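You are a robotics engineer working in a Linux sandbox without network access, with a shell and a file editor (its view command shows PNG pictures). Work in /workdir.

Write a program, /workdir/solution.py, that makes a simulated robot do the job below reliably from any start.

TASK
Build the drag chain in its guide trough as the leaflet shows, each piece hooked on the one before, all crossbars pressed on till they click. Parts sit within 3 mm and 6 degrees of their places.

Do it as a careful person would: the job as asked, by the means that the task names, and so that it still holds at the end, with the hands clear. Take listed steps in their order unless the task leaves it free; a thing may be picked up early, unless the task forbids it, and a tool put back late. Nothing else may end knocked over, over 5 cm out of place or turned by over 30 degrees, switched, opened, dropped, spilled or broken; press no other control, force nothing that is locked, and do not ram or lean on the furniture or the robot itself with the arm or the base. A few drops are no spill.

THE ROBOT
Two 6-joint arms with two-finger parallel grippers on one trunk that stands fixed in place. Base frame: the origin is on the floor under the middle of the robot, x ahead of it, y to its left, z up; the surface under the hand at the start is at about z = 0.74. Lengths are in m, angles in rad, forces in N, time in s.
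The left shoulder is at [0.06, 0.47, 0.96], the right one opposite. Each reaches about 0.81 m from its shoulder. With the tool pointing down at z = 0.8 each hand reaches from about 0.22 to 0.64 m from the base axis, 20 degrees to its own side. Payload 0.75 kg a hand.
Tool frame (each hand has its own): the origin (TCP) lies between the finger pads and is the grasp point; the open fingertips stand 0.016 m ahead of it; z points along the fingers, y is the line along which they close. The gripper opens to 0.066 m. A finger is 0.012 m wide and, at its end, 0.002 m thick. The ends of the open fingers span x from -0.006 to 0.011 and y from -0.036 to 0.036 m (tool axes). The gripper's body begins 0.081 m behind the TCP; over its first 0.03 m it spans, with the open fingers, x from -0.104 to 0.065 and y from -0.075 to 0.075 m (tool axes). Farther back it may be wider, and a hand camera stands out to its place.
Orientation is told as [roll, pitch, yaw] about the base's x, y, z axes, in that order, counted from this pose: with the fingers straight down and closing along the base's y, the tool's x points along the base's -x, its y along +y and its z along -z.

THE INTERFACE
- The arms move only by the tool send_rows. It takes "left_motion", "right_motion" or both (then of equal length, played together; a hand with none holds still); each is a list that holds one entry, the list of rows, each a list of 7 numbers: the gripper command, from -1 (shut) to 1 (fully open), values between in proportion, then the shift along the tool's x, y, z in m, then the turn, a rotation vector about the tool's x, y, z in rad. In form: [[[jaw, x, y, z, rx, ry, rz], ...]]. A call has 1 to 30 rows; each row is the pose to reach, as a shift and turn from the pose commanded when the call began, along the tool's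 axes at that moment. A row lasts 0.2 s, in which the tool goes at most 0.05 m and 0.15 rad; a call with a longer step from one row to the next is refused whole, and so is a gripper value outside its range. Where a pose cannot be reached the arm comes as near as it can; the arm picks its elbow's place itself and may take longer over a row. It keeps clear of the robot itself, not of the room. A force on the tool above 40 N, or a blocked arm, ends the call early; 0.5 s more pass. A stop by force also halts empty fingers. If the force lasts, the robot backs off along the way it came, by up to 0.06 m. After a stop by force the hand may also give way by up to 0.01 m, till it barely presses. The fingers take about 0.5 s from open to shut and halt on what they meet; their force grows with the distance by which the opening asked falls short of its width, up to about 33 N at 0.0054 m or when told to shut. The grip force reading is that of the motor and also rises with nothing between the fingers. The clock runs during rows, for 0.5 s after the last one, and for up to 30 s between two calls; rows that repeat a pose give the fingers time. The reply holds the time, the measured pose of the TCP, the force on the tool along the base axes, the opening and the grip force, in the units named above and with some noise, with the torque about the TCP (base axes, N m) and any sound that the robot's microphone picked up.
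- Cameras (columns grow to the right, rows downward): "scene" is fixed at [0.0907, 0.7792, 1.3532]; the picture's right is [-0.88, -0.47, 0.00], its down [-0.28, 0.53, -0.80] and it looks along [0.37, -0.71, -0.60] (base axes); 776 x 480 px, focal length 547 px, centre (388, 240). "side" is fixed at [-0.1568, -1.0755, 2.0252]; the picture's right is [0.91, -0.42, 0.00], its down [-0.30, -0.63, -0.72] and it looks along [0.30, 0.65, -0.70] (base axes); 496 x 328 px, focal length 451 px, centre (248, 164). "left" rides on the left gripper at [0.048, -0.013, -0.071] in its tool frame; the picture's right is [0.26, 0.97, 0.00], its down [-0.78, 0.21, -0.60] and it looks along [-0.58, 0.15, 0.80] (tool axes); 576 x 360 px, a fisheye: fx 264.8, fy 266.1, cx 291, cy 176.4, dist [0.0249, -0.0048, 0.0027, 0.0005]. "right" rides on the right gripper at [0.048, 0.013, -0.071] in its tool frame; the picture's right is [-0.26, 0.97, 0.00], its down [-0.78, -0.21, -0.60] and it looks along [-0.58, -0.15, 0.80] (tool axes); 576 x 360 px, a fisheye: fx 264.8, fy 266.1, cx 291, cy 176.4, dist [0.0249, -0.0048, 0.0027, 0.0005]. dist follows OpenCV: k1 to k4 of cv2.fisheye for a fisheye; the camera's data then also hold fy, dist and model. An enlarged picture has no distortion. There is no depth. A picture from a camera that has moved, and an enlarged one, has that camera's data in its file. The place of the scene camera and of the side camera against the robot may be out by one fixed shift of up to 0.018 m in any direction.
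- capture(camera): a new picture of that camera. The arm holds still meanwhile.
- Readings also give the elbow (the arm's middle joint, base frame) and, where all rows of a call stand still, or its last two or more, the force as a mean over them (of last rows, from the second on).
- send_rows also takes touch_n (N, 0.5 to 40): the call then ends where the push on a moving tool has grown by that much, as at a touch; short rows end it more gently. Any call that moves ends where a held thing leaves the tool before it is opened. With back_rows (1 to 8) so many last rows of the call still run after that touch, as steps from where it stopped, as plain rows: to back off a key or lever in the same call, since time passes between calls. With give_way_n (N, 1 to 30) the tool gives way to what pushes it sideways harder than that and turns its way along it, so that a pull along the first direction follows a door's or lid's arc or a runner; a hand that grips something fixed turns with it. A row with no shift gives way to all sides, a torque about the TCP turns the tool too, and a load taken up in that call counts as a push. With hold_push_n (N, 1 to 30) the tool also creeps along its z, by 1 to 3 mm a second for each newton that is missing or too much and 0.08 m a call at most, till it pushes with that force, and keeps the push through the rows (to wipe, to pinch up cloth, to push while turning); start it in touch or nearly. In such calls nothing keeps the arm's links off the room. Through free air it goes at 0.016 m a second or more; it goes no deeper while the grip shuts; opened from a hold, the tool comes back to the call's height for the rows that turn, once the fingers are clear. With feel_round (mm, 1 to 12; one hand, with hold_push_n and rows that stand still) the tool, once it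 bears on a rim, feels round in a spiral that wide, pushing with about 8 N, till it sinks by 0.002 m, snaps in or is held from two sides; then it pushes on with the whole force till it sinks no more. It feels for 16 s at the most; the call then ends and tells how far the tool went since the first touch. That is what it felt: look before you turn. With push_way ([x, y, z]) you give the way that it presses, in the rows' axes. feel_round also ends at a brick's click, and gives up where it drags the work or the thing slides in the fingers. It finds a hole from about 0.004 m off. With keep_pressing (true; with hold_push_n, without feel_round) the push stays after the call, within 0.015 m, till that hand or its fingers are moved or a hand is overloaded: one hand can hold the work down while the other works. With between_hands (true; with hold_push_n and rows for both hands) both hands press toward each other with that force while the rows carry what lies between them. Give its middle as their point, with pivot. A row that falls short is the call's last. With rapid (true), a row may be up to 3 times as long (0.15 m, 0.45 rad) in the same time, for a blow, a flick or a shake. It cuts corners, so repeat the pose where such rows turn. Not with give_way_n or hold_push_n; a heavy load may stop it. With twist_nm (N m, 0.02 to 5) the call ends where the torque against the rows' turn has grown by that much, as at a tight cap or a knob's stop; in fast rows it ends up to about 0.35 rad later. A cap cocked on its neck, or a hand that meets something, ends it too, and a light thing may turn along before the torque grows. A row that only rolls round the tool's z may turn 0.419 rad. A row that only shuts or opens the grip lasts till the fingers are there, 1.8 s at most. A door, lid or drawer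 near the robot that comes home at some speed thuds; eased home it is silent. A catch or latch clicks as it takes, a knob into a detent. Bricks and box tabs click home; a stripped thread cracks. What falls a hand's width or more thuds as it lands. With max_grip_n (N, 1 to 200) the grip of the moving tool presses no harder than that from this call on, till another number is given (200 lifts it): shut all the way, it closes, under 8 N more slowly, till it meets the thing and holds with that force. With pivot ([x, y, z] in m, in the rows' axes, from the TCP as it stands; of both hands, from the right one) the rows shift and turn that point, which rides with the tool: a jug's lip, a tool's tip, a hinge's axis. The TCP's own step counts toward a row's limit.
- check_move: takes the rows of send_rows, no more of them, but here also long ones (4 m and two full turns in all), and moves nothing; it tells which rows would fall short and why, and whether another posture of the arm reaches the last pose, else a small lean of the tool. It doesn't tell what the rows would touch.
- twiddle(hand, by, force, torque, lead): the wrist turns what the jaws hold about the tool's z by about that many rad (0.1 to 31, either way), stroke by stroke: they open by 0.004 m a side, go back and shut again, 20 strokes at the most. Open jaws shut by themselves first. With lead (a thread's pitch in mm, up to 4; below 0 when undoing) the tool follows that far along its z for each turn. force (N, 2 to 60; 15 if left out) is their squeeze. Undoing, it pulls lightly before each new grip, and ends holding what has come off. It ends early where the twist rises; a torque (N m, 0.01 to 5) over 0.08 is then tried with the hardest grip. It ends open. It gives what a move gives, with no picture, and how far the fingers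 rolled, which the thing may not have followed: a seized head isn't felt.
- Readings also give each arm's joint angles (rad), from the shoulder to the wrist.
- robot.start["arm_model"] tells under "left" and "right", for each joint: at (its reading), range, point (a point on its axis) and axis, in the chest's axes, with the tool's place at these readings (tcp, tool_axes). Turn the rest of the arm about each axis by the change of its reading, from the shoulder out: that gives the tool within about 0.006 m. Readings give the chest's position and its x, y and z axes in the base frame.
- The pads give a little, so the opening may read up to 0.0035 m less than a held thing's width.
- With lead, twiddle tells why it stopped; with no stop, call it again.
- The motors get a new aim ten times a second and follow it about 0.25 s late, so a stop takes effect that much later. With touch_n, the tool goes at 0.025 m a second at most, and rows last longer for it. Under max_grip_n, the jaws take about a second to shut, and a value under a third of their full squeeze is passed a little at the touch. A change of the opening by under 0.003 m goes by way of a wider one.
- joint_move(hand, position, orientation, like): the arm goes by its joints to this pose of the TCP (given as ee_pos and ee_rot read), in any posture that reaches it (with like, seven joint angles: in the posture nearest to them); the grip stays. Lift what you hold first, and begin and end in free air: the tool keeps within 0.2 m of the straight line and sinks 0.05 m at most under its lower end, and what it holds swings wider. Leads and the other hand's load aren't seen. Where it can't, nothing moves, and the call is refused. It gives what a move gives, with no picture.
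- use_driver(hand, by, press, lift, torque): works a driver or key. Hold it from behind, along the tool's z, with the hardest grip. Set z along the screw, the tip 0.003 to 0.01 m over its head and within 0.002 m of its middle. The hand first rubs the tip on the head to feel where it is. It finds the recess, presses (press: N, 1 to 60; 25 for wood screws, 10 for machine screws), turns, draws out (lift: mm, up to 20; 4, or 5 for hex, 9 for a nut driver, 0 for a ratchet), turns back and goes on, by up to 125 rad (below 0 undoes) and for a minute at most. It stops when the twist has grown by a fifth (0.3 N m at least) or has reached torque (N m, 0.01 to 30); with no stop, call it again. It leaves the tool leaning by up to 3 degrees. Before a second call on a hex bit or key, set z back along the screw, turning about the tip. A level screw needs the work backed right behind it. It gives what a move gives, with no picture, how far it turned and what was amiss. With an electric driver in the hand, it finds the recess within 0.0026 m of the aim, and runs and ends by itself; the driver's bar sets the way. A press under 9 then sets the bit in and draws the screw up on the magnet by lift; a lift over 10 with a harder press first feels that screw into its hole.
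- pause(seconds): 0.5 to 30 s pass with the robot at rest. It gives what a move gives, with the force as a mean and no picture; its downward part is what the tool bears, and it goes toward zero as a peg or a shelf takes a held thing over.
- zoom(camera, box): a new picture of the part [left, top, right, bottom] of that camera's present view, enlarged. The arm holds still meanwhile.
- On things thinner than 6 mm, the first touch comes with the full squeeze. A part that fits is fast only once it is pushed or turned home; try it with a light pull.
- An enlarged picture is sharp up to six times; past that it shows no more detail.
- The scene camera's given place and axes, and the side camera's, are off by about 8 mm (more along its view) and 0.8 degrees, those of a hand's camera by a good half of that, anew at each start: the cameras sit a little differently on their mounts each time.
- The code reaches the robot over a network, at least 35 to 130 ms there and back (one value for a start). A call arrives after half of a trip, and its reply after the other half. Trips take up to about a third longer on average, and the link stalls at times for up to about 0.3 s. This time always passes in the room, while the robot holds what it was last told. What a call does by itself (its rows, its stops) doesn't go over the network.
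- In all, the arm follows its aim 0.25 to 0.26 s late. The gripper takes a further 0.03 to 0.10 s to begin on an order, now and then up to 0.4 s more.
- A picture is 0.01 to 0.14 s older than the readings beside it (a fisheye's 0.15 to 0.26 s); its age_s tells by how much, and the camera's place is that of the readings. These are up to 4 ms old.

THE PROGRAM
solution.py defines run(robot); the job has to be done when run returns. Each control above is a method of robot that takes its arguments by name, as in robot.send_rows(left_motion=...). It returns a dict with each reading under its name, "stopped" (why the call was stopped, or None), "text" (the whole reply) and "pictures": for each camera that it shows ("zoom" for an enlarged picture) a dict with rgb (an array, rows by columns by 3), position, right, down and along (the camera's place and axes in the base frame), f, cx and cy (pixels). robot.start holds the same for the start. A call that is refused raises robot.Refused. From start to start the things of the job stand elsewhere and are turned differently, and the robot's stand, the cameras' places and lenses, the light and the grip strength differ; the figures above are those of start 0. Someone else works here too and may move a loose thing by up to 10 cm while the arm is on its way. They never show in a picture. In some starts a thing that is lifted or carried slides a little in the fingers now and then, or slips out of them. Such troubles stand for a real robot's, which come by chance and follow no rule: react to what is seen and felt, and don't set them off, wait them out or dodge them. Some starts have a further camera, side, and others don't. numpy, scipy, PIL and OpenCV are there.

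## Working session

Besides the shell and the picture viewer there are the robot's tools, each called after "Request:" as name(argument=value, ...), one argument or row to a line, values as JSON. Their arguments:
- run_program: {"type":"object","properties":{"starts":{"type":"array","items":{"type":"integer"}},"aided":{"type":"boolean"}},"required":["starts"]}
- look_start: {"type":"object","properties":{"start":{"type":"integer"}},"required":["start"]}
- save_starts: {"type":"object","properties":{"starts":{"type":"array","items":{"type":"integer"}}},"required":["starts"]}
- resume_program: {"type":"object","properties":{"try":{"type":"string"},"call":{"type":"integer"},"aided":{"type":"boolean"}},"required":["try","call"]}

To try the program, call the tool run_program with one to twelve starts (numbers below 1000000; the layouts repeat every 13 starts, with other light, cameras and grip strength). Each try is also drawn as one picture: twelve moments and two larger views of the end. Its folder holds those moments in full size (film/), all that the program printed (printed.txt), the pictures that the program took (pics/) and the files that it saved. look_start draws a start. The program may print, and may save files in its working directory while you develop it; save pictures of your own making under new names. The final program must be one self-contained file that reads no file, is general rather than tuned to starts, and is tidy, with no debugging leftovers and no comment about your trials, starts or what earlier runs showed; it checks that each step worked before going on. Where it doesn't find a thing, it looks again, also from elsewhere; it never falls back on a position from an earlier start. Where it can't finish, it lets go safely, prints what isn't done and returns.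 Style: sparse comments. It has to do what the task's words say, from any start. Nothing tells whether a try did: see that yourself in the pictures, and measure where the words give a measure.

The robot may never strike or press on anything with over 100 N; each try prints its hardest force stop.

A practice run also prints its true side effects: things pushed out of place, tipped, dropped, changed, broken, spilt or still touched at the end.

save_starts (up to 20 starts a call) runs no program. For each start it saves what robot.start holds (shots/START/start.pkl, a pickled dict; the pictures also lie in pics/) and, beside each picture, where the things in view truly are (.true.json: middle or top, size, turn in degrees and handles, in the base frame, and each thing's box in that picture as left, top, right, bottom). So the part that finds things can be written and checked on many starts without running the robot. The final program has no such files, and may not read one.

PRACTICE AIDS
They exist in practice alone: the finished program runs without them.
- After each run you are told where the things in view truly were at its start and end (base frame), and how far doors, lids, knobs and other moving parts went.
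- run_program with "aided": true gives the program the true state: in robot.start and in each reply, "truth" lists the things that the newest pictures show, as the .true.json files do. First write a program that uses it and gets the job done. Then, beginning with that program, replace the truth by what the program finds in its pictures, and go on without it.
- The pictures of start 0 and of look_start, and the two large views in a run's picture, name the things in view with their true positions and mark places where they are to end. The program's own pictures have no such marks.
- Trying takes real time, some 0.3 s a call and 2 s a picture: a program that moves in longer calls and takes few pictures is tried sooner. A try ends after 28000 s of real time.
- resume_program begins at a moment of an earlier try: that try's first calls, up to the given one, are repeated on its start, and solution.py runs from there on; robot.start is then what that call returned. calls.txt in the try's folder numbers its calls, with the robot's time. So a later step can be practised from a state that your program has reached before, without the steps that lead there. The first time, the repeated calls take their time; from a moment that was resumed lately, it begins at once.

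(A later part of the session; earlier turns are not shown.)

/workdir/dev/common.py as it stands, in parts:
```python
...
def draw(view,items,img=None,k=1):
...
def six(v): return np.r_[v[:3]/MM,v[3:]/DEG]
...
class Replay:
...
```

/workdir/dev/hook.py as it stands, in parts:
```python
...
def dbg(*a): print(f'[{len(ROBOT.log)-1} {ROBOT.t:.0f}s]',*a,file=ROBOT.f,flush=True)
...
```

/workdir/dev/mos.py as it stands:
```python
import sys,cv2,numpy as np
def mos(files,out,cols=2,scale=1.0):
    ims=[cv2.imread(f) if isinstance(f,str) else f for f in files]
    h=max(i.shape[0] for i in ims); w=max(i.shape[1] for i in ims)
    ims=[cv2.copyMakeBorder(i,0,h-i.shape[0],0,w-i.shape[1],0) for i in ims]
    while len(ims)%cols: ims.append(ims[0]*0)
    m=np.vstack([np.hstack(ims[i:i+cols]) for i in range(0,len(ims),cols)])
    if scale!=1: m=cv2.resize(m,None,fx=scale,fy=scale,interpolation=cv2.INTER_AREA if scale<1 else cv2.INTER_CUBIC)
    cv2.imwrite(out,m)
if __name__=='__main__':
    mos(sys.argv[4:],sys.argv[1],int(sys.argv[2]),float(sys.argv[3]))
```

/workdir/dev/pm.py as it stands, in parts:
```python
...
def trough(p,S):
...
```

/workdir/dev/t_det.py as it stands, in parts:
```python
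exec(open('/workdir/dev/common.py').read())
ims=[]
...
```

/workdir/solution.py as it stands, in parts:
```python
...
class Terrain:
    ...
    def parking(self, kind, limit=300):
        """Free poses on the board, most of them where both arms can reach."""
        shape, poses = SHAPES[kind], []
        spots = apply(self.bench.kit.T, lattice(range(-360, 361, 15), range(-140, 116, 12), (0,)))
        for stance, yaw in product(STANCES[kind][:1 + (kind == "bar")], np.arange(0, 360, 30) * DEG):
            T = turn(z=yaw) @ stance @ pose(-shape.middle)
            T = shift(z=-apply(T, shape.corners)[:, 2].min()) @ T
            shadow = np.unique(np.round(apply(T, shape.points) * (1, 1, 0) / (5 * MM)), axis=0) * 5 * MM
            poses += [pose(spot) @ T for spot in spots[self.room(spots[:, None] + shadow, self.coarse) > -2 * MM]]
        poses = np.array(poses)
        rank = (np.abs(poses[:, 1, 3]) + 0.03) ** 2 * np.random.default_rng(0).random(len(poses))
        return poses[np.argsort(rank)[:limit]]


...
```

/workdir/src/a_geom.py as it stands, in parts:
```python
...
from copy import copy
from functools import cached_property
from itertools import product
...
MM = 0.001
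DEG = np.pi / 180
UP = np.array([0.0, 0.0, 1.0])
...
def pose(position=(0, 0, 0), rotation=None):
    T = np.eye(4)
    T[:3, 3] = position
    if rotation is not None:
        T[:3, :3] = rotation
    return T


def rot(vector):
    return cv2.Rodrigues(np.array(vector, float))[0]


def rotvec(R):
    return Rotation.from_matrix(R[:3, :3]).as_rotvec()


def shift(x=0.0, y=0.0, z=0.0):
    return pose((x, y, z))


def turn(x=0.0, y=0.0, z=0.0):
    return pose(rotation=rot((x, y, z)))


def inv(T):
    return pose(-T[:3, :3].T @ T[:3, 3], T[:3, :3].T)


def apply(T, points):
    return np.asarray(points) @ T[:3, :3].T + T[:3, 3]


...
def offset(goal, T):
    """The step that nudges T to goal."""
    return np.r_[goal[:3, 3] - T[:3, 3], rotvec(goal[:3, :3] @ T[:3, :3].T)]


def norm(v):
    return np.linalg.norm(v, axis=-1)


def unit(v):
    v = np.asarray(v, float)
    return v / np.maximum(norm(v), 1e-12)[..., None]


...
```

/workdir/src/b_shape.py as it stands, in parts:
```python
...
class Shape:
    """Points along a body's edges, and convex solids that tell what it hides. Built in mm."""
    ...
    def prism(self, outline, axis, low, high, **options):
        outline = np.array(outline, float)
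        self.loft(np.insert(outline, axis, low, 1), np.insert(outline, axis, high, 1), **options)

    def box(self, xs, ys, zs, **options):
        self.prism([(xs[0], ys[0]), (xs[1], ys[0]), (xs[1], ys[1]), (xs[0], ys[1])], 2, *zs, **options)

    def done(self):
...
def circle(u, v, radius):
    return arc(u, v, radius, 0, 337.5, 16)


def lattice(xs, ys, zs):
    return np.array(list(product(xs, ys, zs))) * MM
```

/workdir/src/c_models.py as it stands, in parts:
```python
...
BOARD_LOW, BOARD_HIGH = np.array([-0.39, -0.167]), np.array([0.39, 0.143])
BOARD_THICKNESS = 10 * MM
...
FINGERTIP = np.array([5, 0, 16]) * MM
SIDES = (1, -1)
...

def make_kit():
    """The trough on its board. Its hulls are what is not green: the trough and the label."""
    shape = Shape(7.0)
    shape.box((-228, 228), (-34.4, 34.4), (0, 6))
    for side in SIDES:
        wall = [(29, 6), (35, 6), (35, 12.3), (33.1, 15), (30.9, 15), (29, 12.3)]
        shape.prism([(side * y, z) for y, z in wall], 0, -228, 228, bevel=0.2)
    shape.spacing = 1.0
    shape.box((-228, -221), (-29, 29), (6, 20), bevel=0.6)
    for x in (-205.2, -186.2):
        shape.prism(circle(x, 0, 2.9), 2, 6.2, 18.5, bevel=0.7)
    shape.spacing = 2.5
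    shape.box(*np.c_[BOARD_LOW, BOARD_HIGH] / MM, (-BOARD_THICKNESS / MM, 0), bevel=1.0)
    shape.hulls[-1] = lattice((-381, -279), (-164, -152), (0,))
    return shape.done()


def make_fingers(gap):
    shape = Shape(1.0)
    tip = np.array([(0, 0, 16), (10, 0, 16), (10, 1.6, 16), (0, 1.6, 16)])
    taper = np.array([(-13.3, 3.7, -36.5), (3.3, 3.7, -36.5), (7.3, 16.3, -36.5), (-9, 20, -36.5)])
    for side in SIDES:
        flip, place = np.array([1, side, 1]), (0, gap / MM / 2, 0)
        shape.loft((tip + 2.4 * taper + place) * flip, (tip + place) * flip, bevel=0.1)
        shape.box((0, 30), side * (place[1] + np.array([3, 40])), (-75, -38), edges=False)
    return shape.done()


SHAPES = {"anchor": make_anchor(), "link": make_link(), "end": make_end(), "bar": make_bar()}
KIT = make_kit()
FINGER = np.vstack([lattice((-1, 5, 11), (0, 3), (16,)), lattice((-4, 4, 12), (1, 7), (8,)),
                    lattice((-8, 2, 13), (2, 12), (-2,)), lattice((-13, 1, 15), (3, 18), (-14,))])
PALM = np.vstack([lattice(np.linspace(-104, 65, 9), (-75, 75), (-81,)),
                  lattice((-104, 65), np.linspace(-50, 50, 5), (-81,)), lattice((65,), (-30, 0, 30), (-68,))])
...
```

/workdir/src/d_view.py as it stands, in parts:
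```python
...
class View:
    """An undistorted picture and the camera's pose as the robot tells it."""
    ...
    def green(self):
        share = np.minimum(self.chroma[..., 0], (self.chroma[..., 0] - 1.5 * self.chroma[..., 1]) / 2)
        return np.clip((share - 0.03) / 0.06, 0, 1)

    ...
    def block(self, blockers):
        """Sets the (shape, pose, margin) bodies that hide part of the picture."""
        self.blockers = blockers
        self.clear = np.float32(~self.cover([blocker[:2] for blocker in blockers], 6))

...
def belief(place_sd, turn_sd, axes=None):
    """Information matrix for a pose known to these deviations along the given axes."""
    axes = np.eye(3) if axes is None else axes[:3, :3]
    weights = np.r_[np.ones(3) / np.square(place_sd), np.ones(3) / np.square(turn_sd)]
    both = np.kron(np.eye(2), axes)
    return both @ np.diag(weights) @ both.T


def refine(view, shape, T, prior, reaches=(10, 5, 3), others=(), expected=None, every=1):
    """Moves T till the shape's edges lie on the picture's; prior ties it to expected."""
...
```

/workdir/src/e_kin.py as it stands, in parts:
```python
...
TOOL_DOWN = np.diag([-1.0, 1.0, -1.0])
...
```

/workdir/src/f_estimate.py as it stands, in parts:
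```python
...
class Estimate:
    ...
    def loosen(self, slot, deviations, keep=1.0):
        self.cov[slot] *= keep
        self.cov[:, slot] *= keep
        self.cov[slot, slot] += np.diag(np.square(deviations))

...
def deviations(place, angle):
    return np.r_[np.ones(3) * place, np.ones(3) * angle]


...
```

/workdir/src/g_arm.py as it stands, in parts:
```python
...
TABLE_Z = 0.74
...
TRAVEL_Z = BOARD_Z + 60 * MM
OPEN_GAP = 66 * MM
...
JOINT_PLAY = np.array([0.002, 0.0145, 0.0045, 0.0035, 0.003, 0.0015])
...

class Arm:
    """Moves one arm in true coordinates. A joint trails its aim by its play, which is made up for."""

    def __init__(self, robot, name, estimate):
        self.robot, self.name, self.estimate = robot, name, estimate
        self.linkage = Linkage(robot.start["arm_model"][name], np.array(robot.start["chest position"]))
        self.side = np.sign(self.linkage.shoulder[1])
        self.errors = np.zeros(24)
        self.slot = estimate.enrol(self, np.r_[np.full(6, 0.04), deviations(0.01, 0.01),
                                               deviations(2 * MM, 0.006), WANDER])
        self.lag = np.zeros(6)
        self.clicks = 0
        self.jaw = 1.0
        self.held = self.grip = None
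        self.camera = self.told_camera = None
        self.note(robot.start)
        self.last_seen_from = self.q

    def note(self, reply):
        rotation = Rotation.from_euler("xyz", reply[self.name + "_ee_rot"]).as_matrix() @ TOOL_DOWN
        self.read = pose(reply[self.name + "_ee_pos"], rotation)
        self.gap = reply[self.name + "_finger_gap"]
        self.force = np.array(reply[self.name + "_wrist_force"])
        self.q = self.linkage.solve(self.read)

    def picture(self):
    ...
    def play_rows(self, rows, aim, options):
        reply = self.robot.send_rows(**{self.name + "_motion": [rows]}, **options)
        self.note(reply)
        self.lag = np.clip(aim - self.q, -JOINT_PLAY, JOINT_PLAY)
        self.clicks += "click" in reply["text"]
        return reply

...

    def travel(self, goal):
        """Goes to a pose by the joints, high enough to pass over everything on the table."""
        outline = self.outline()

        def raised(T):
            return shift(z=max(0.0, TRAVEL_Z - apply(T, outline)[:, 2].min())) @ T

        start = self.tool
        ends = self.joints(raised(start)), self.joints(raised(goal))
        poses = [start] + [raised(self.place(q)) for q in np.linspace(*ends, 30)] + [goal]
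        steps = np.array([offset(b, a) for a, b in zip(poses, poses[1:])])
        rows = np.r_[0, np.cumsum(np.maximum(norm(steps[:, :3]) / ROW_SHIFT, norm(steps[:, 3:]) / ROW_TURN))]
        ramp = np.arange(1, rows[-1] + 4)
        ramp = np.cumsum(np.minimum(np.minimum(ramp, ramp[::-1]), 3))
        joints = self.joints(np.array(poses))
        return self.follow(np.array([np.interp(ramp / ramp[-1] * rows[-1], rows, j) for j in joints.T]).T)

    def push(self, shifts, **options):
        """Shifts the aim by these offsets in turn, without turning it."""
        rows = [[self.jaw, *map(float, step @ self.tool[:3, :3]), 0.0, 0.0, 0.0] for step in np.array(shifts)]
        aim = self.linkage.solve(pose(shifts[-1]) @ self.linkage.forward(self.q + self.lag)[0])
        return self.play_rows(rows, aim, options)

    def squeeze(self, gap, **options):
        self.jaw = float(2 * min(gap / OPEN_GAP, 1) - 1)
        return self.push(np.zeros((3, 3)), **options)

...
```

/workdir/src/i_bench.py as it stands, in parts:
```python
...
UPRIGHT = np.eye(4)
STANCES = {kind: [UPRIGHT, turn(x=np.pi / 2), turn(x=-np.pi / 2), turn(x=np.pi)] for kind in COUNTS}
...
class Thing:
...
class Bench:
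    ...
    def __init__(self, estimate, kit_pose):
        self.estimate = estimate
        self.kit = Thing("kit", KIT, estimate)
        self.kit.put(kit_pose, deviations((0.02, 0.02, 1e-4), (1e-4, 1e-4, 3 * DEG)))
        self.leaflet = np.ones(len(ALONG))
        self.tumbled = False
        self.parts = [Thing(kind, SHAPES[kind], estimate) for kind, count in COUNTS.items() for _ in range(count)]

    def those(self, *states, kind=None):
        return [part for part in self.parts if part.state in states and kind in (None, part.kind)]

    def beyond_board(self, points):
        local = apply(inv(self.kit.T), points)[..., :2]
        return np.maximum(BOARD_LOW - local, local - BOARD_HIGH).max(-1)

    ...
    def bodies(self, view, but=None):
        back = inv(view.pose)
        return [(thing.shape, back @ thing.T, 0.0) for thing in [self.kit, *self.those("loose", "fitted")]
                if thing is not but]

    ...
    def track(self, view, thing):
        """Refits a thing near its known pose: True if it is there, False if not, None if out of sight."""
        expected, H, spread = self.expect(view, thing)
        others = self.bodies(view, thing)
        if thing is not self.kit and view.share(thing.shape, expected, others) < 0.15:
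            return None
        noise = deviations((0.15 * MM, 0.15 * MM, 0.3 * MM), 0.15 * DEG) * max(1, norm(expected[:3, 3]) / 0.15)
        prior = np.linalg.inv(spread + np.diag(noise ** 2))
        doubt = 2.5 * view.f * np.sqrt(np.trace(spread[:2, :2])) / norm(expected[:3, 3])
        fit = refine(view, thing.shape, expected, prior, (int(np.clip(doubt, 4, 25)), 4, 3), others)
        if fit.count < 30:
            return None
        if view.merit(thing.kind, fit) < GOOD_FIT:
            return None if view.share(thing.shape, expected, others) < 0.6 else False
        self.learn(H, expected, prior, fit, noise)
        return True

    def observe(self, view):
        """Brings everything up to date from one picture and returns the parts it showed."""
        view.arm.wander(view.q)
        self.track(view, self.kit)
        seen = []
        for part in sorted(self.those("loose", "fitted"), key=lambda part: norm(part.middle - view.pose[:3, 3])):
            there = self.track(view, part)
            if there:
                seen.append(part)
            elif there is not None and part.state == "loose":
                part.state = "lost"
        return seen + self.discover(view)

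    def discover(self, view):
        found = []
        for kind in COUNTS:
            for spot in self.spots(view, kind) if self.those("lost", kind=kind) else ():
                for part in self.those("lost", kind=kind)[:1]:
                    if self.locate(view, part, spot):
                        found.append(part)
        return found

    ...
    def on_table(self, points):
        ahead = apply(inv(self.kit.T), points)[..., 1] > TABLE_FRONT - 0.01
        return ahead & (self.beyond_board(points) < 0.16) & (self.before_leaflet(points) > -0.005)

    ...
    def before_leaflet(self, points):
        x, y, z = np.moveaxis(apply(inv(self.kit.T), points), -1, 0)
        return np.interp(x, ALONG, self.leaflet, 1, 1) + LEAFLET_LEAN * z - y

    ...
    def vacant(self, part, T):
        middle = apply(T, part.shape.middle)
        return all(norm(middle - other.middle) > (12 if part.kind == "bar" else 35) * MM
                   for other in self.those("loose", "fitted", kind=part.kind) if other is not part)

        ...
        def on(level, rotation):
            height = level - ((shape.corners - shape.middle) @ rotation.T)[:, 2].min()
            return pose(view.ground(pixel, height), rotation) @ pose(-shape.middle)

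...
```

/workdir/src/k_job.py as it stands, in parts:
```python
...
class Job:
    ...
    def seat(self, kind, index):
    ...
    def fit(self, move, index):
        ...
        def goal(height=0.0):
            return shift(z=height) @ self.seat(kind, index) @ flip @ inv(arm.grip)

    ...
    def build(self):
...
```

View /workdir/pics/m0.png

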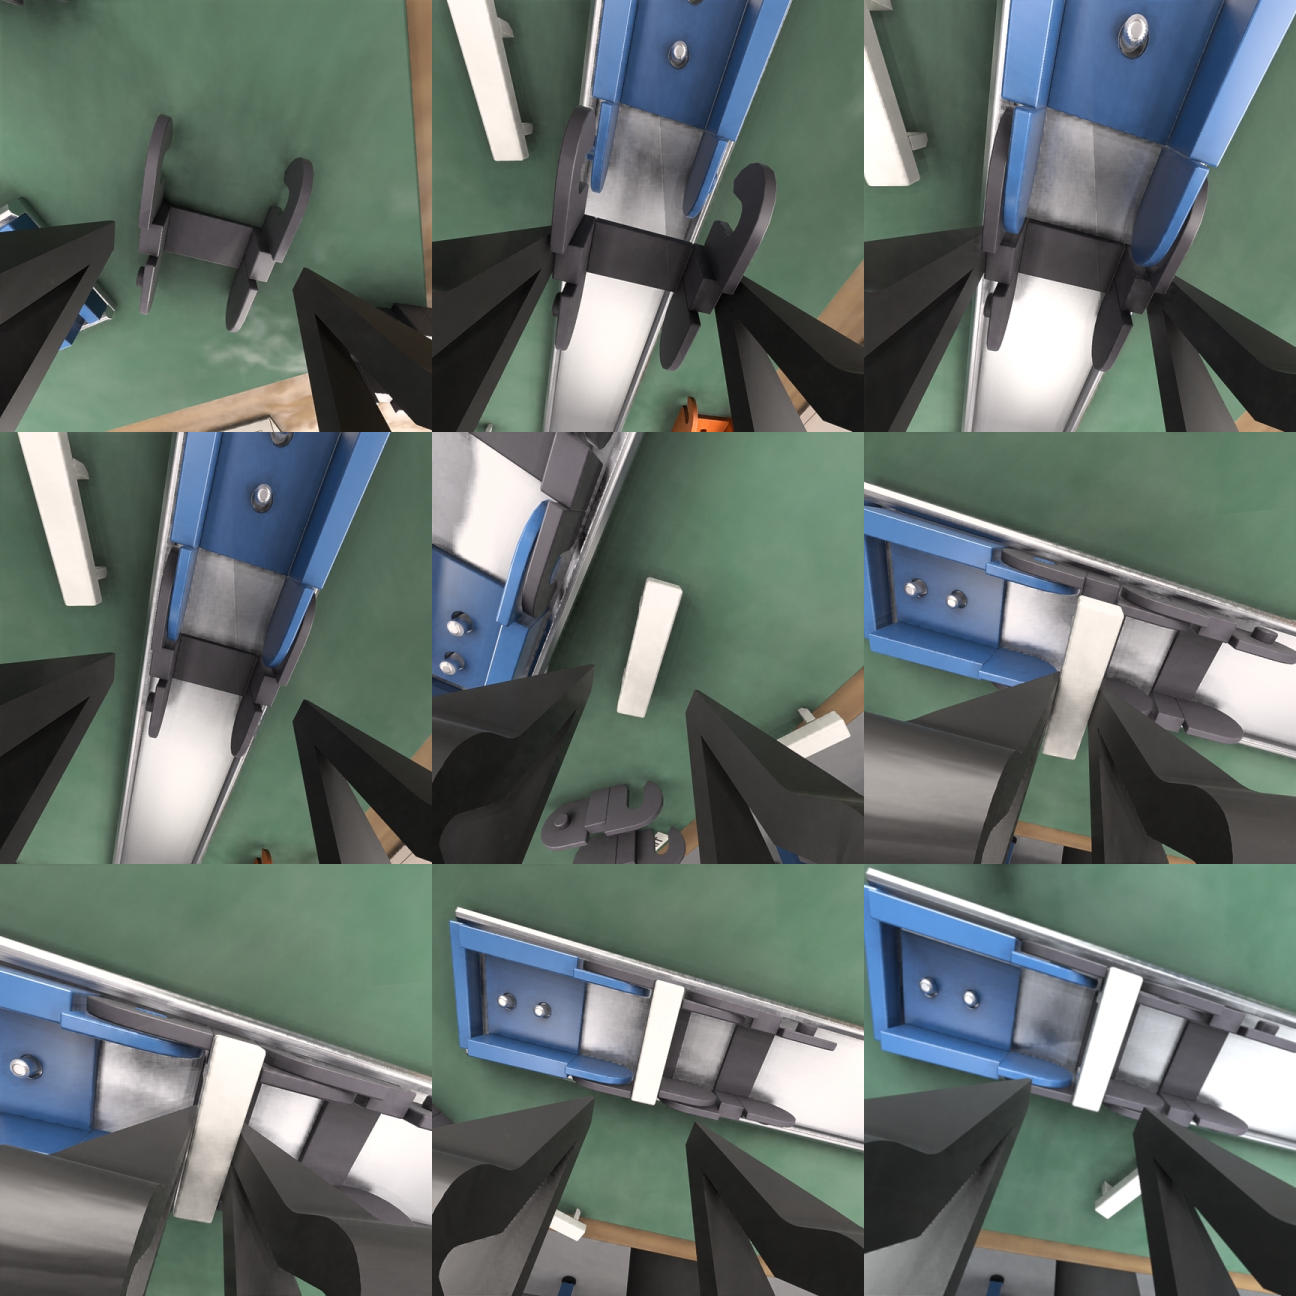

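```bash
cd /workdir; for s in 1 3; do sed '/MOVE bar/q' runs/013_start$s/notes.txt | grep -E "sink|FITTED|MOVE" | sed 's/  */ /g' | sed -E 's/^\[[0-9]+ [0-9]+s\]//; s/(sink [0-9]+ \[[^]]*\]) \[[^]]*\]/\1/' | cut -c1-90; done
```

```text
 MOVE anchor 0 left 4.1 [602.88 98.85 766.63] [-36 0 17] s180 p20 r0 None
 sink 3 [-1.18 -1.9 17.72] 0.0 [-0.2 -1.2 0.1] 0
 sink 3 [-0.05 0.94 15.99] 0.0 [-1.2 -2.6 -0.3] 0
 sink 3 [ 0.3 1.05 15.91] 0.9 [-0.3 -0.6 0.1] 0
 sink 3 [ 0.47 1.86 15.82] 1.8 [-0.3 0.9 0.5] 0
 sink 3 [ 1.46 1.31 15.26] 2.3 [0.9 1. 0.1] 0
 sink 3 [ 0.62 -1.41 12.89] 0.9 [-0.4 0.9 -0.7] 0
 sink 3 [ 0.62 -0.84 10.12] 2.1 [-0.3 0.2 0. ] 0
 sink 3 [ 1.28 -0.64 7.58] 3.6 [-0.5 0. 0.6] 0
 sink 3 [ 1.33 -0.92 3.72] 3.7 [-0.2 0.3 1. ] 0
 sink 3 [ 0.47 -0.31 0.39] 4.4 [ 0.2 -0.7 3.3] 0
 FITTED anchor 0 True [-0.13 -0.64 -0.1 -0.4 0.56 -0.27] [-0.13 -0.64 -0.1 ]
 MOVE link 1 left 0.0 [467.46 330.14 766.73] [-5 0 17] s0 p0 r0 None
 sink 3 [ 0.16 -0.51 42.37] 0.0 [-0.1 0.2 0.7] 0
 sink 3 [ 0.64 -0.79 38.15] 0.0 [-0.5 -1.9 0.6] 0
 sink 3 [ 0.15 -1.34 34.83] 0.7 [-1.1 -0.9 0.8] 0
 sink 3 [-0.68 -1.12 31.96] 0.0 [-1.5 -2. 0.8] 0
 sink 3 [-1.05 0.11 28.45] 0.5 [-1.5 -2.4 -0.2] 0
 sink 3 [-0.62 0.27 24.84] 0.9 [-2.1 -3. 0.6] 0
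 sink 3 [ 0.64 1.78 22.25] 2.3 [-0.4 -0.1 -0.3] 0
 sink 3 [ 1.3 1.42 18.16] 2.2 [0.1 0.7 0.3] 0
 sink 3 [ 0.84 0.87 14.86] 2.9 [-0.2 0.6 0.5] 0
 sink 3 [0.57 0.03 8.43] 0.5 [-0.7 -2.5 0.8] 0
 sink 3 [0.76 0.15 5.96] 2.0 [-1.6 -0.3 1. ] 0
 sink 3 [0.67 0.56 2.3 ] 2.3 [-2.1 -0.5 0.7] 0
 sink 3 [0.79 0.54 0.2 ] 4.2 [-2.7 -2.9 5.6] 0
 FITTED link 1 True [ 0.49 -0.45 0.83 -0.06 0.29 -0.22] [50.57 -0.96 0.83]
 MOVE link 2 left 0.6 [335.32 404.96 766.66] [-5 0 17] s0 p0 r0 None
 sink 3 [ 0.44 0.57 39.79] 0.0 [0.7 0.2 0.9] 0
 sink 3 [ 0.37 0.34 35.68] 0.0 [-0.4 0.8 0.4] 0
 sink 3 [-0.1 -0.45 30.58] 0.0 [-0. 0.3 -0.9] 0
 sink 3 [-0.26 -0.54 27.43] 0.9 [-0.2 0.6 0.8] 0
 sink 3 [ 0.07 -0.58 23.23] 0.6 [ 0.3 -0.9 1.1] 0
 sink 3 [ 0.46 -0.06 20.47] 1.9 [0.3 0.8 0.4] 0
 sink 3 [ 0.42 -0.07 16.23] 1.7 [-0.8 0.3 1. ] 0
 sink 3 [ 0.4 -0.55 11.03] 0.5 [-1.5 -0.9 1.8] 0
 sink 3 [ 0.33 -0.19 7.03] 0.4 [-1.6 -0.7 1.1] 0
 sink 3 [0.2 0.39 3.1 ] 0.5 [-1.6 0.3 0.6] 0
 sink 3 [0.33 1.04 0.72] 2.1 [-2.3 -0.2 5.9] 0
 sink 3 [0.49 1.24 0.34] 5.8 [-4.1 -0.9 12.2] 0
 FITTED link 2 True [-0.78 0.17 1.14 0.07 0.28 -0.4 ] [99.62 -0.64 1.14]
 MOVE bar 1 left 0.0 [366.38 193.49 761.01] [ 0 0 12] s-90 p0 r0 None
 MOVE anchor 0 left 9.3 [609.56 94.83 767.5 ] [ 0 0 17] s0 p30 r-5 [388.08 173.74 749.94]
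 MOVE anchor 0 left 0.0 [385.02 173.92 767.88] [-19 0 17] s0 p0 r0 None
 sink 3 [-0.75 -0.27 22.92] 0.0 [0.21 0.7 0.9 ] 0
 sink 3 [-0.48 -0.28 18.13] 0.0 [ 0.5 0.39 -0.2 ] 0
 sink 3 [-0.4 0. 14.94] 0.8 [0.31 0.6 0.3 ] 0
 sink 3 [-0.57 0.17 11.75] 1.6 [0.51 0.89 1.3 ] 0
 sink 3 [-0.74 -0.23 6.87] 0.7 [-0.1 -0.1 0.4] 0
 sink 3 [-1.21 -0.41 2.16] 0.0 [0.3 0.2 1.3] 0
 sink 3 [-1.27 0.36 0.17] 2.0 [-1.72 -1.98 5. ] 0
 sink 3 [-0.6 1.12 -0.09] 5.8 [-3.45 -4.36 11.7 ] 0
 FITTED anchor 0 True [-0.06 -0.65 0.84 0.66 0.46 0.12] [-0.06 -0.65 0.84]
 MOVE link 1 left 0.0 [581.76 381.46 767.14] [-5 0 17] s0 p0 r0 None
 sink 3 [-2.02 -1.51 41.84] 0.0 [-1.73 -2.48 0.8 ] 0
 sink 3 [-1.37 -0.7 36.32] 0.0 [-2.34 -3.48 0. ] 0
 sink 3 [ 0.5 1.32 35.92] 0.6 [-2.43 -2.97 -0.7 ] 0
 sink 3 [ 0.68 1.41 35.85] 1.5 [-1.51 -1.18 -0.2 ] 0
 sink 3 [ 1.71 1.46 35.35] 2.0 [1.01 0.79 0.7 ] 0
 sink 3 [ 0.83 0.11 32.67] 0.3 [ 1.22 1.59 -0.3 ] 0
 sink 3 [ 1.2 0.67 31.53] 3.2 [-0.39 1. 1.1 ] 0
 sink 3 [ 0.66 -0.55 27.15] 2.8 [1.1 0.29 0.4 ] 0
 sink 3 [ 0.65 -0.16 24.65] 4.3 [ 0.6 -0.21 0.8 ] 0
 sink 12 [-1.02 -0.9 15.61] 0.0 [-2.11 -0.58 -0.2 ] 0
 sink 3 [-1.28 -0.73 15.18] 3.6 [-1.51 -0.78 1.3 ] 0
 sink 3 [-0.67 -0.8 10. ] 2.4 [-2.62 -1.77 0.8 ] 0
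 sink 3 [-0.7 -0.55 7.01] 3.4 [-2.42 -1.47 1.3 ] 0
 sink 3 [-0.43 0.11 3.5 ] 3.9 [-2.61 -1.07 1.8 ] 0
 sink 3 [-0.05 0.1 1.01] 5.4 [-3.85 -4.36 3.7 ] 0
 sink 3 [-0.04 0.6 0.51] 8.9 [-6.97 -7.03 10.3 ] 0
 FITTED link 1 True [ 0.36 -0.27 0.59 -0.06 -0. -0.14] [50.71 -1.01 0.59]
 MOVE link 2 left 0.3 [341.02 313.55 766.96] [-5 0 17] s180 p10 r0 None
 sink 3 [ 1.19 -0.2 41.49] 0.0 [1.02 1.49 0.8 ] 0
 sink 3 [ 0.28 -1.38 38.19] 0.7 [1.01 1.09 0.4 ] 0
 sink 3 [ 0.68 -1. 35.1 ] 1.6 [-0.4 0.4 0.4] 0
 sink 3 [ 0.03 -1.73 32.3 ] 0.0 [-1.82 -1.78 0.6 ] 0
 sink 3 [-1.04 -1.56 27.83] 0.0 [-2.53 -2.27 0.8 ] 0
 sink 3 [-0.29 -0.47 23.35] 0.0 [-3.03 -2.27 0.4 ] 0
 sink 3 [ 0.72 0.81 21.26] 1.9 [-0.82 -1.69 0.9 ] 0
 sink 3 [ 0.94 0.73 16.7 ] 1.3 [-1.94 -3.18 0.6 ] 0
 sink 3 [ 1.02 1.5 13.67] 2.3 [-2.03 -2.48 1.9 ] 0
 sink 3 [ 0.91 1.87 11.66] 4.3 [-1.74 -3.28 2.8 ] 0
 sink 12 [0.62 0.7 4.61] 1.3 [-2.51 -1.17 0.5 ] 0
 sink 3 [0.27 0.36 2.41] 3.1 [-1.71 -0.78 1.4 ] 0
 sink 3 [0.64 0.79 0.75] 5.4 [-2.02 -1.88 5.7 ] 0
 FITTED link 2 True [ 0.41 0.4 0.71 -0.41 0.08 -0.26] [101.3 -0.49 0.71]
 MOVE bar 1 left 0.0 [376.55 52.62 760.89] [ 0 0 12] s90 p0 r0 None
```

```bash
cd /workdir; cat > dev/t_bar.py <<'E'
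exec(open('/workdir/dev/common.py').read())
import os
LIMIT=2
class RR(Replay):
    i=0
    def zoom(s,**k): s.i+=1; assert s.L[s.i][0]=='zoom'; return Replay.zoom(s)
    def send_rows(s,**k): s.i+=1; assert s.L[s.i][0]=='send_rows'; return s.L[s.i][2]
out=[]
old=Job.check_load
def cl(self,arm):
    if arm.held.kind=='bar':
        v=arm.picture(); arm.robot.i-=1; out.append((dict(rgb=v.rgb,f=v.f,cx=v.centre[0]+.5,cy=v.centre[1]+.5,right=(1,0,0),down=(0,1,0),along=(0,0,1),position=(0,0,0)),arm.camera,arm.grip,arm.gap,arm.robot.i+1))
    return old(self,arm)
Job.check_load=cl
for s in (0,1,3,7):
    try: Job(RR(f'runs/013_start{s}')).build()
    except (AssertionError,Stuck) as e: print(s,repr(e),len(out))
pickle.dump(out,open('/tmp/bars.pkl','wb'))
E
time python3 dev/t_bar.py; python3 - <<'E'
exec(open('/workdir/dev/common.py').read())
D=pickle.load(open('/tmp/bars.pkl','rb')); ims=[]
print([d[4] for d in D])
for p,cam,grip,gap,i in D[::4][:8]:
    v=View(p); back=inv(cam); v.block([(make_fingers(gap),back,.7*MM)])
    f=refine(v,SHAPES['bar'],back@grip,belief(np.array([2,.4,2])*MM,np.array([.3,.3,.7])*DEG,back),(10,5,3))
    print(i,round(f.score,2),six(offset(cam@f.T,grip)))
    ims.append(draw(v,[(SHAPES['bar'],f.T)],k=2)[380:940,420:760])
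mos(ims,'/workdir/pics/m0.png',4)
E
```

```text
0 Stuck('the bar would not go in') 20
1 Stuck('the bar would not go in') 36
3 Stuck('the bar would not go in') 56
7 Stuck('no bar within reach') 60
[145, 149, 151, 178, 193, 196, 198, 209, 225, 227, 229, 235, 249, 251, 254, 262, 279, 281, 284, 290, 143, 146, 148, 162, 178, 180, 182, 192, 208, 211, 214, 222, 246, 249, 252, 258, 164, 166, 168, 199, 214, 216, 218, 224, 239, 242, 244, 251, 264, 266, 268, 275, 292, 294, 297, 303, 147, 150, 152, 182]
145 0.65 [ 1.    0.15  0.45 -0.39 -0.12  0.19]
193 0.64 [ 0.99  0.04  0.54 -0.34 -0.06 -0.04]
225 0.63 [ 1.51 -0.19  0.58  0.17  0.01  0.76]
249 0.61 [-1.    0.18  2.41  0.07  0.08 -0.59]
279 0.6 [ 2.04 -0.15  0.42  0.05  0.03  0.03]
143 0.54 [ 0.59 -0.1  -0.97 -0.07 -0.06 -0.1 ]
178 0.5 [-0.29  0.03 -0.    0.07  0.03 -0.22]
208 0.52 [ 0.78  0.    0.02 -0.13  0.04 -0.35]
real	1m27.654s
user	1m26.904s
sys	0m0.828s
```

View /workdir/pics/m0.png

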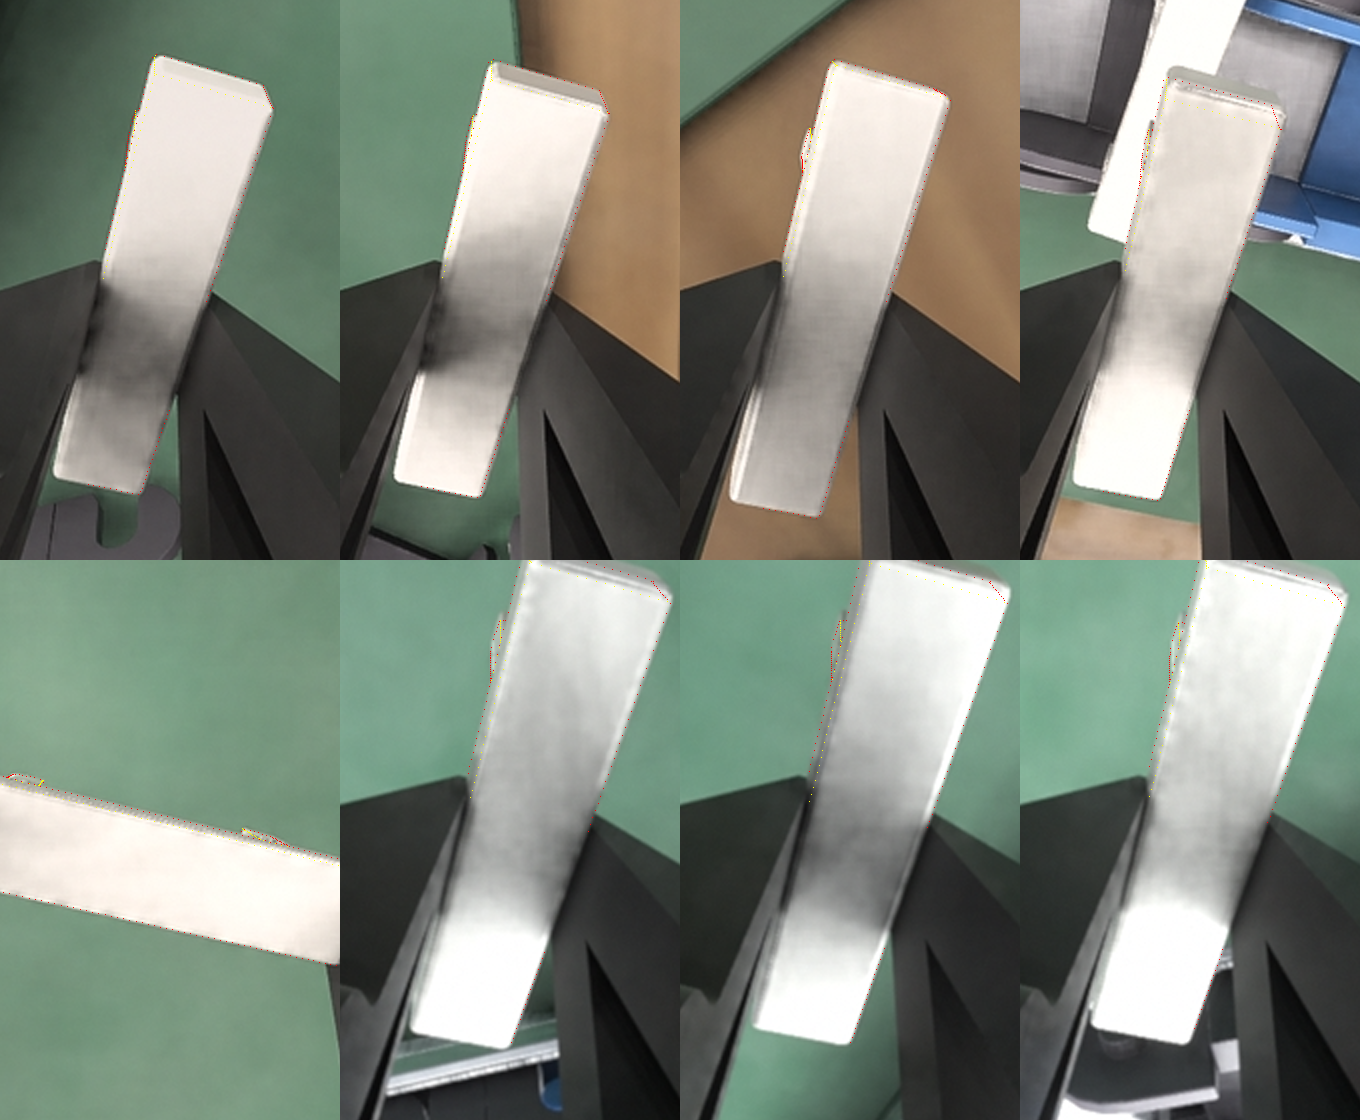

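```bash
cd /workdir; cp -r src /tmp/src_13; cat > dev/ed.py <<'E'
def ed(f,*pairs):
    p='/workdir/src/'+f; s=open(p).read()
    for a,b in zip(pairs[::2],pairs[1::2]):
        if isinstance(a,tuple):
            assert s.count(a[0])==1,(f,a,s.count(a[0])); i=s.index(a[0]); j=s.index(a[1],i+1) if a[1] else len(s); s=s[:i]+b+s[j:]
        else:
            assert s.count(a)==1,(f,a,s.count(a)); s=s.replace(a,b)
    open(p,'w').write(s)
E
python3 - <<'E'
exec(open('/workdir/dev/ed.py').read())
ed('c_models.py',
('def make_kit():','def make_fingers'),'''def make_trough():
    shape = Shape(5.0)
    shape.box((-228, 228), (-34.4, 34.4), (0, 6))
    for side in SIDES:
        wall = [(29, 6), (35, 6), (35, 12.3), (33.1, 15), (30.9, 15), (29, 12.3)]
        shape.prism([(side * y, z) for y, z in wall], 0, -228, 228, bevel=0.2)
    shape.spacing = 1.0
    shape.box((-228, -221), (-29, 29), (6, 20), bevel=0.6)
    for x in (-205.2, -186.2):
        shape.prism(circle(x, 0, 2.9), 2, 6.2, 18.5, bevel=0.7)
    return shape.done()


def make_board():
    """Its one hull is the label, the only part of it that is not green."""
    shape = Shape(2.5)
    shape.box(*np.c_[BOARD_LOW, BOARD_HIGH] / MM, (-BOARD_THICKNESS / MM, 0), bevel=1.0)
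    shape.done().hulls = [lattice((-381, -279), (-164, -152), (0,))]
    return shape


''',
'KIT = make_kit()','TROUGH, BOARD = make_trough(), make_board()',
'lattice((-13, 1, 15), (3, 18), (-14,))])','lattice((-13, 1, 15), (3, 18), (-14,)),\n                    lattice((-17, 20), (5, 27), (-30,)), lattice((-24, 28), (7, 38), (-50,))])')
ed('g_arm.py',
'''class Arm:
''','''class Dropped(Exception):
    pass


class Arm:
''',
'self.clicks = 0','self.snaps = self.pops = 0',
'''np.array(reply[self.name + "_wrist_force"])''','''np.array(reply.get(self.name + "_mean force", reply[self.name + "_wrist_force"]))''',
'''        self.lag = np.clip(aim - self.q, -JOINT_PLAY, JOINT_PLAY)
        self.clicks += "click" in reply["text"]
''','''        self.lag = np.clip(aim - self.q, -JOINT_PLAY, JOINT_PLAY) * (not reply["stopped"])
        heard = str(reply.get("heard"))
        self.snaps += heard.count("snap") + heard.count("click")
        self.pops += heard.count("pop")
        if self.held is not None and self.gap < MM:
            raise Dropped
''',
'''    def travel(self, goal):
        """Goes to a pose by the joints, high enough to pass over everything on the table."""''','''    def travel(self, goal):
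        """Goes to a pose by the joints, over everything on the table and clear of the leaflet."""''',
'''            return shift(z=max(0.0, TRAVEL_Z - apply(T, outline)[:, 2].min())) @ T
''','''            T = shift(z=max(0.0, TRAVEL_Z - apply(T, outline)[:, 2].min())) @ T
            return shift(x=np.clip(self.room_ahead(apply(T, outline)).min(), -0.08, 0)) @ T
''',
'''        self.held = self.grip = None
''','''        self.held = self.grip = None
        self.room_ahead = np.ones_like
''',
('    def squeeze(',None),'''    def set_jaw(self, gap):
        self.jaw = float(2 * min(gap / OPEN_GAP, 1) - 1)

    def squeeze(self, gap):
        self.set_jaw(gap)
        self.push(np.zeros((3, 3)))

    def miss(self, goal, point):
        return apply(goal, point) - apply(self.tool, point)

    def steer(self, goal, point, tolerance):
        """Trims a point of the tool to its goal; the tolerance is along, across and up. Gives up at a touch."""
        across = unit(goal[:3, 1] * (1, 1, 0))
        axes = np.array([np.cross(across, UP), across, UP])
        free = self.force
        for _ in range(8):
            miss = axes @ self.miss(goal, point)
            off = np.abs(miss) > np.array(tolerance) * MM
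            if not off.any() or self.force[2] - free[2] > 7 or norm(self.force - free) > 18:
                break
            step = (0.7 * miss + 0.3 * MM * np.sign(miss) * off) @ axes
            step *= min(1, 10 * MM / norm(step))
            self.push([step / 2, step, step])
        return norm(self.miss(goal, point))
''')
s=open('/workdir/src/i_bench.py').read()
s=s.replace('[self.kit, *self.those','[self.board, self.trough, *self.those').replace('thing is not self.kit and','thing in self.parts and')
s=s.replace('        self.track(view, self.kit)\n','        self.track(view, self.board)\n        self.track(view, self.trough)\n')
s=s.replace('self.kit = Thing("kit", KIT, estimate)','self.board, self.trough = Thing("board", BOARD, estimate), Thing("trough", TROUGH, estimate)').replace('self.kit','self.board')
s=s.replace('''        if fit.count < 30:
            return None
''','''        thing.kind == 'trough' and fit.count > 100 and dbg('      trough', fit.count, round(fit.score, 2)) #D
        if fit.count < 30:
            return None
''')
s=s.replace('''                part.state = "lost"
''','''                part.state = "lost"
                dbg('LOST', part.kind, part.middle / MM) #D
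''')
s=s.replace('''        return all(norm(middle - other.middle) > (12 if part.kind == "bar" else 35) * MM
                   for other in self.those("loose", "fitted", kind=part.kind) if other is not part)''','''        twins = [other for other in self.those("loose", "fitted", kind=part.kind) if other is not part]
        apart = (12 if part.kind == "bar" else 35) * MM
        return self.on_table(middle) and all(norm(middle - twin.middle) > apart for twin in twins)''')
s=s.replace('''    def discover(self, view):''','''    def jostle(self):
        """Work on the chain may have shifted the trough and what is in it."""
        for thing in [self.trough, *self.those("fitted")]:
            angle = (0.15 if thing is self.trough else 0.4) * DEG
            self.estimate.loosen(thing.slot, deviations((0.6 * MM, 0.6 * MM, 0), (0, 0, angle)))

    def discover(self, view):''')
open('/workdir/src/i_bench.py','w').write(s)
E
cat > src/j_plan.py <<'E'
# ---------------------------------------------------------------- grasps

class Grasp:
    """A pose T of the tool in a part's frame. Only a true grasp is good for fitting the part."""

    def __init__(self, point, width, frame, pitch, yaw, roll, cost, true):
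        self.point, self.width, self.axis = np.array(point) * MM, width * MM, frame[:3, 1]
        self.T = (pose(self.point) @ frame @ turn(z=yaw * DEG) @ turn(x=roll * DEG) @ turn(y=pitch * DEG)
                  @ pose(rotation=TOOL_DOWN) @ pose(-FINGERTIP))
        self.opening = min(OPEN_GAP, self.width + 22 * MM)
        self.cost = cost + np.hypot(yaw, roll) / 4
        self.square = true and yaw == roll == 0
        self.true = self.square and abs(pitch) <= 35
        self.name = f"{np.round(point)} w{width} f{np.round(rotvec(frame)/DEG)} p{pitch} y{yaw} r{roll}" #D

    @cached_property
    def fingers(self):
        finger = FINGER + (0, self.opening / 2, 0)
        return np.vstack([finger, finger * (1, -1, 1)])

    def as_held(self, grip):
        """This grasp as it really turned out."""
        held = copy(self)
        held.T = inv(grip)
        slid = apply(held.T, FINGERTIP) - self.point
        held.true = self.true and norm(offset(held.T, self.T)[3:]) < 12 * DEG and norm(slid) < 12 * MM and slid[2] > -6 * MM
        return held


def grasps_at(point, width, frame=UPRIGHT, pitches=range(-180, 180, 10), skews=(0,), cost=0.0, true=True):
    return [Grasp(point, width, frame @ turn(z=spin), pitch, yaw, roll, cost, true)
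            for spin, pitch, yaw, roll in product((0, np.pi), pitches, skews, skews)]


@cache
def grasps_for(kind):
    slight, wide, leaning = (0, -7, 7, -14, 14), (0, -15, 15, -30, 30), range(-60, 61, 10)
    flanks = [(side, turn(x=-side * np.pi / 2) @ turn(z=0)) for side in SIDES]
    if kind == "bar":
        crosswise = turn(z=np.pi / 2)
        grasps = grasps_at((0, 0, 13), 13, crosswise, skews=wide)
        for pitch in range(-180, 180, 5):
            point = np.array([0, 0, 16.5]) - 2 * rot((0, pitch * DEG, 0))[:, 2]
            grasps += [Grasp(point, 56, turn(z=spin), way * pitch, yaw, 0, 1.0, True)
                       for (spin, way), yaw in product(((0, 1), (np.pi, -1)), slight[:3])]
        for side in SIDES:
            grasps += grasps_at((2 * -side, 0, 16.5), 9, turn(y=side * np.pi / 2) @ crosswise, leaning, wide, 2, False)
        return grasps
    places = {"link": (-5, 0), "anchor": (-19, -36, 0), "end": (4, 18, 34)}[kind]
    grasps = grasps_at((places[0], 0, 10), 56, pitches=range(120, 241, 10))
    for x in places:
        grasps += grasps_at((x, 0, 17), 56, UPRIGHT, range(-180, 180, 10), slight, abs(x - places[0]) / 20)
    for side, flank in flanks:
        grasps += grasps_at((places[1], side * 20, 13.5), 27 + 7 * (kind == "link"), flank @ turn(z=0), leaning, wide, 3, False)
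        for x in places[1:]:
            grasps += grasps_at((x, side * 24, 18), 8, UPRIGHT, leaning, wide, 4, False)
    return grasps


# ---------------------------------------------------------------- planning

NEVER = 1000.0
REGRASP_COST = 3.0
CELL = 2 * MM
SEAT_RELIEF = {"anchor": 5 * MM, "link": 20 * MM, "end": 20 * MM, "bar": 12 * MM}
LANE = lattice((-228, 228), (-35, 35), (42,))


def carry(poses, points):
    return points @ np.swapaxes(poses[..., :3, :3], -1, -2) + poses[..., None, :3, 3]


class Terrain:
    """The heights of what stands on the table but for one part, if asked with the chain already built."""

    def __init__(self, bench, but=None, built=False):
        self.bench = bench
        self.to_map = shift(0.7, 0.4) @ inv(bench.board.T)
        heights = np.full((450, 700), TABLE_Z, np.float32)
        heights[:, :110] += 0.05
        heights[:, 640:] += 0.15
        things = [thing for thing in [bench.trough, *bench.those("loose", "fitted")] if thing is not but]
        hulls = [apply(thing.T, hull) for thing in things for hull in thing.shape.hulls]
        hulls += [apply(bench.board.T, BOARD.corners)] + [apply(bench.trough.T, LANE)] * built
        for hull in sorted(hulls, key=lambda hull: hull[:, 2].max()):
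            outline = cv2.convexHull(np.int32(apply(self.to_map, hull)[:, :2] / CELL))
            cv2.fillConvexPoly(heights, outline, hull[:, 2].max())
        self.fine, self.coarse = (cv2.dilate(heights, cv2.getStructuringElement(cv2.MORPH_ELLIPSE, (n, n)))
                                  for n in (3, 11))

    def room(self, points, heights):
        cells = np.int32(apply(self.to_map, points)[..., :2] / CELL).clip(0, np.array(heights.shape[::-1]) - 1)
        return (points[..., 2] - heights[cells[..., 1], cells[..., 0]]).min(-1)

    def costs(self, arm, grasps, poses):
        """How awkward it is to hold a part at each pose by each grasp."""
        tools = np.array(poses)[:, None] @ np.array([grasp.T for grasp in grasps])
        costs = np.full(tools.shape[:2], NEVER)
        p, g = np.nonzero(tools[..., 2, 2] < -0.35)
        freedom = np.minimum(arm.freedom(tools[p, g]), arm.freedom(shift(z=0.06) @ tools[p, g]) + 0.05)
        p, g, freedom = (values[freedom > 0.25] for values in (p, g, freedom))
        if len(p):
            tools = tools[p, g]
            palm, fingers = carry(tools, PALM), carry(tools, np.array([grasps[i].fingers for i in g]))
            room = np.minimum(2 * self.room(fingers, self.fine), self.room(palm, self.coarse) - 5 * MM)
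            leaflet = self.bench.before_leaflet(palm).min(-1)
            costs[p, g] = ((np.arccos(-tools[:, 2, 2].clip(-1, 1)) / (30 * DEG)) ** 2
                           + 6 * np.maximum(0.65 - freedom, 0) + NEVER * (room < 0)
                           + np.maximum(1 - room / (8 * MM), 0) + np.maximum(10 - leaflet / MM, 0) / 2)
        return costs

    def parking(self, kind, limit=300):
        """Free poses on the board, most of them where both arms can reach."""
        shape, poses = SHAPES[kind], []
        spots = apply(self.bench.board.T, lattice(range(-360, 361, 15), range(-140, 116, 12), (0,)))
        for stance, yaw in product(STANCES[kind][:1 + (kind == "bar")], np.arange(0, 360, 30) * DEG):
            T = grounded(shape, turn(z=yaw) @ stance)
            shadow = np.unique(np.round(apply(T, shape.points) * (1, 1, 0) / (5 * MM)), axis=0) * 5 * MM
            shadows = spots[:, None] + shadow
            free = (self.room(shadows, self.coarse) > -2 * MM) & (self.bench.beyond_board(shadows).max(-1) < -4 * MM)
            poses += [pose(spot) @ T for spot in spots[free]]
        poses = np.array(poses)
        rank = (np.abs(poses[:, 1, 3]) + 0.03) ** 2 * np.random.default_rng(0).random(len(poses))
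        return poses[np.argsort(rank)[:limit]]


def grounded(shape, stance):
    """A pose with this turn, the middle over the origin and the lowest point level with it."""
    T = stance @ pose(-shape.middle)
    return shift(z=-apply(T, shape.corners)[:, 2].min()) @ T


class Move:
    def __init__(self, cost, part, arm, grasp, plan):
        self.cost, self.part, self.arm, self.grasp, self.plan = cost, part, arm, grasp, plan


class Plan:
    """Ways to get a part to its seat, by setting it down and taking it anew if need be. No seat: just aside."""

    def __init__(self, bench, arms, parts, seat=None):
        self.bench, self.arms, self.parts, self.seat = bench, arms, parts, seat
        self.kind = parts[0].kind
        self.but = parts[0] if len(parts) == 1 else None
        self.terrain = Terrain(bench, self.but, built=seat is None)

    def finish(self, arm, grasps):
        if self.seat is None:
            return np.full(len(grasps), NEVER)
        seats = [shift(z=SEAT_RELIEF[self.kind]) @ self.seat @ flip for flip in symmetries(self.kind)]
        return 1.5 * self.terrain.costs(arm, grasps, seats).min(0) + [0 if grasp.true else NEVER for grasp in grasps]

    @cached_property
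    def stopovers(self):
        """Poses in which to let the part go, and the cost from each of them on."""
        poses = Terrain(self.bench, self.but, built=True).parking(self.kind)
        grasps = [grasp for grasp in grasps_for(self.kind) if grasp.square]
        holds = np.stack([self.terrain.costs(arm, grasps, poses) for arm in self.arms], 1)
        picks = holds + [grasp.cost for grasp in grasps]
        if self.seat is None:
            onward = finish = np.array([0 if grasp.true else NEVER for grasp in grasps])
        else:
            onward = finish = np.array([self.finish(arm, grasps) for arm in self.arms])
        for _ in range(3):
            rest = REGRASP_COST + (picks + onward).min((1, 2))
            onward = np.minimum(finish, (holds + rest[:, None, None]).min(0))
        if self.kind == "bar":
            return poses, rest
        # A part let go at a slant falls back on its underside, which rights one that has tumbled.
        shape = SHAPES[self.kind]
        slants = [turn(*np.array(axis) * side * DEG) for axis in ((42, 0, 0), (0, 66, 0)) for side in SIDES]
        slanted = [poses @ inv(grounded(shape, UPRIGHT)) @ grounded(shape, slant) for slant in slants]
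        return np.vstack([poses, *slanted]), np.r_[rest, np.tile(rest + 12, len(slants))]

    def onward(self, arm, grasp, bound=NEVER):
        """The cost from this hold on, and where to let go; None stands for the seat."""
        direct = self.finish(arm, [grasp])[0] if grasp.true else NEVER
        if min(direct, bound) <= REGRASP_COST:
            return direct, None
        poses, rest = self.stopovers
        total = self.terrain.costs(arm, [grasp], poses)[:, 0] + rest
        return (direct, None) if direct < min(total.min(), NEVER) else (total.min(), poses[total.argmin()])

    def picks(self, built=False):
        grasps, options = grasps_for(self.kind), []
        for part in self.parts:
            terrain = Terrain(self.bench, part, built)
            for arm in self.arms:
                costs = terrain.costs(arm, grasps, [part.T])[0]
                options += [Move(costs[g] + grasps[g].cost + part.bad_luck(grasps[g]), part, arm, grasps[g], self)
                            for g in np.flatnonzero(costs < NEVER)]
        return sorted(options, key=lambda move: move.cost)

    def first_move(self):
        best, least = None, NEVER
        for move in sorted(self.picks(), key=lambda move: not move.grasp.true):
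            if move.cost + REGRASP_COST * (not move.grasp.true) < least:
                move.cost += self.onward(move.arm, move.grasp, least - move.cost)[0]
                if move.cost < least:
                    best, least = move, move.cost
        return best


def symmetries(kind):
    return [UPRIGHT, turn(z=np.pi)] if kind == "bar" else [UPRIGHT]


E
sed -i 's/from functools import cached_property/from functools import cache, cached_property/' src/a_geom.py; python3 --version
```

```text
Python 3.13.15
```

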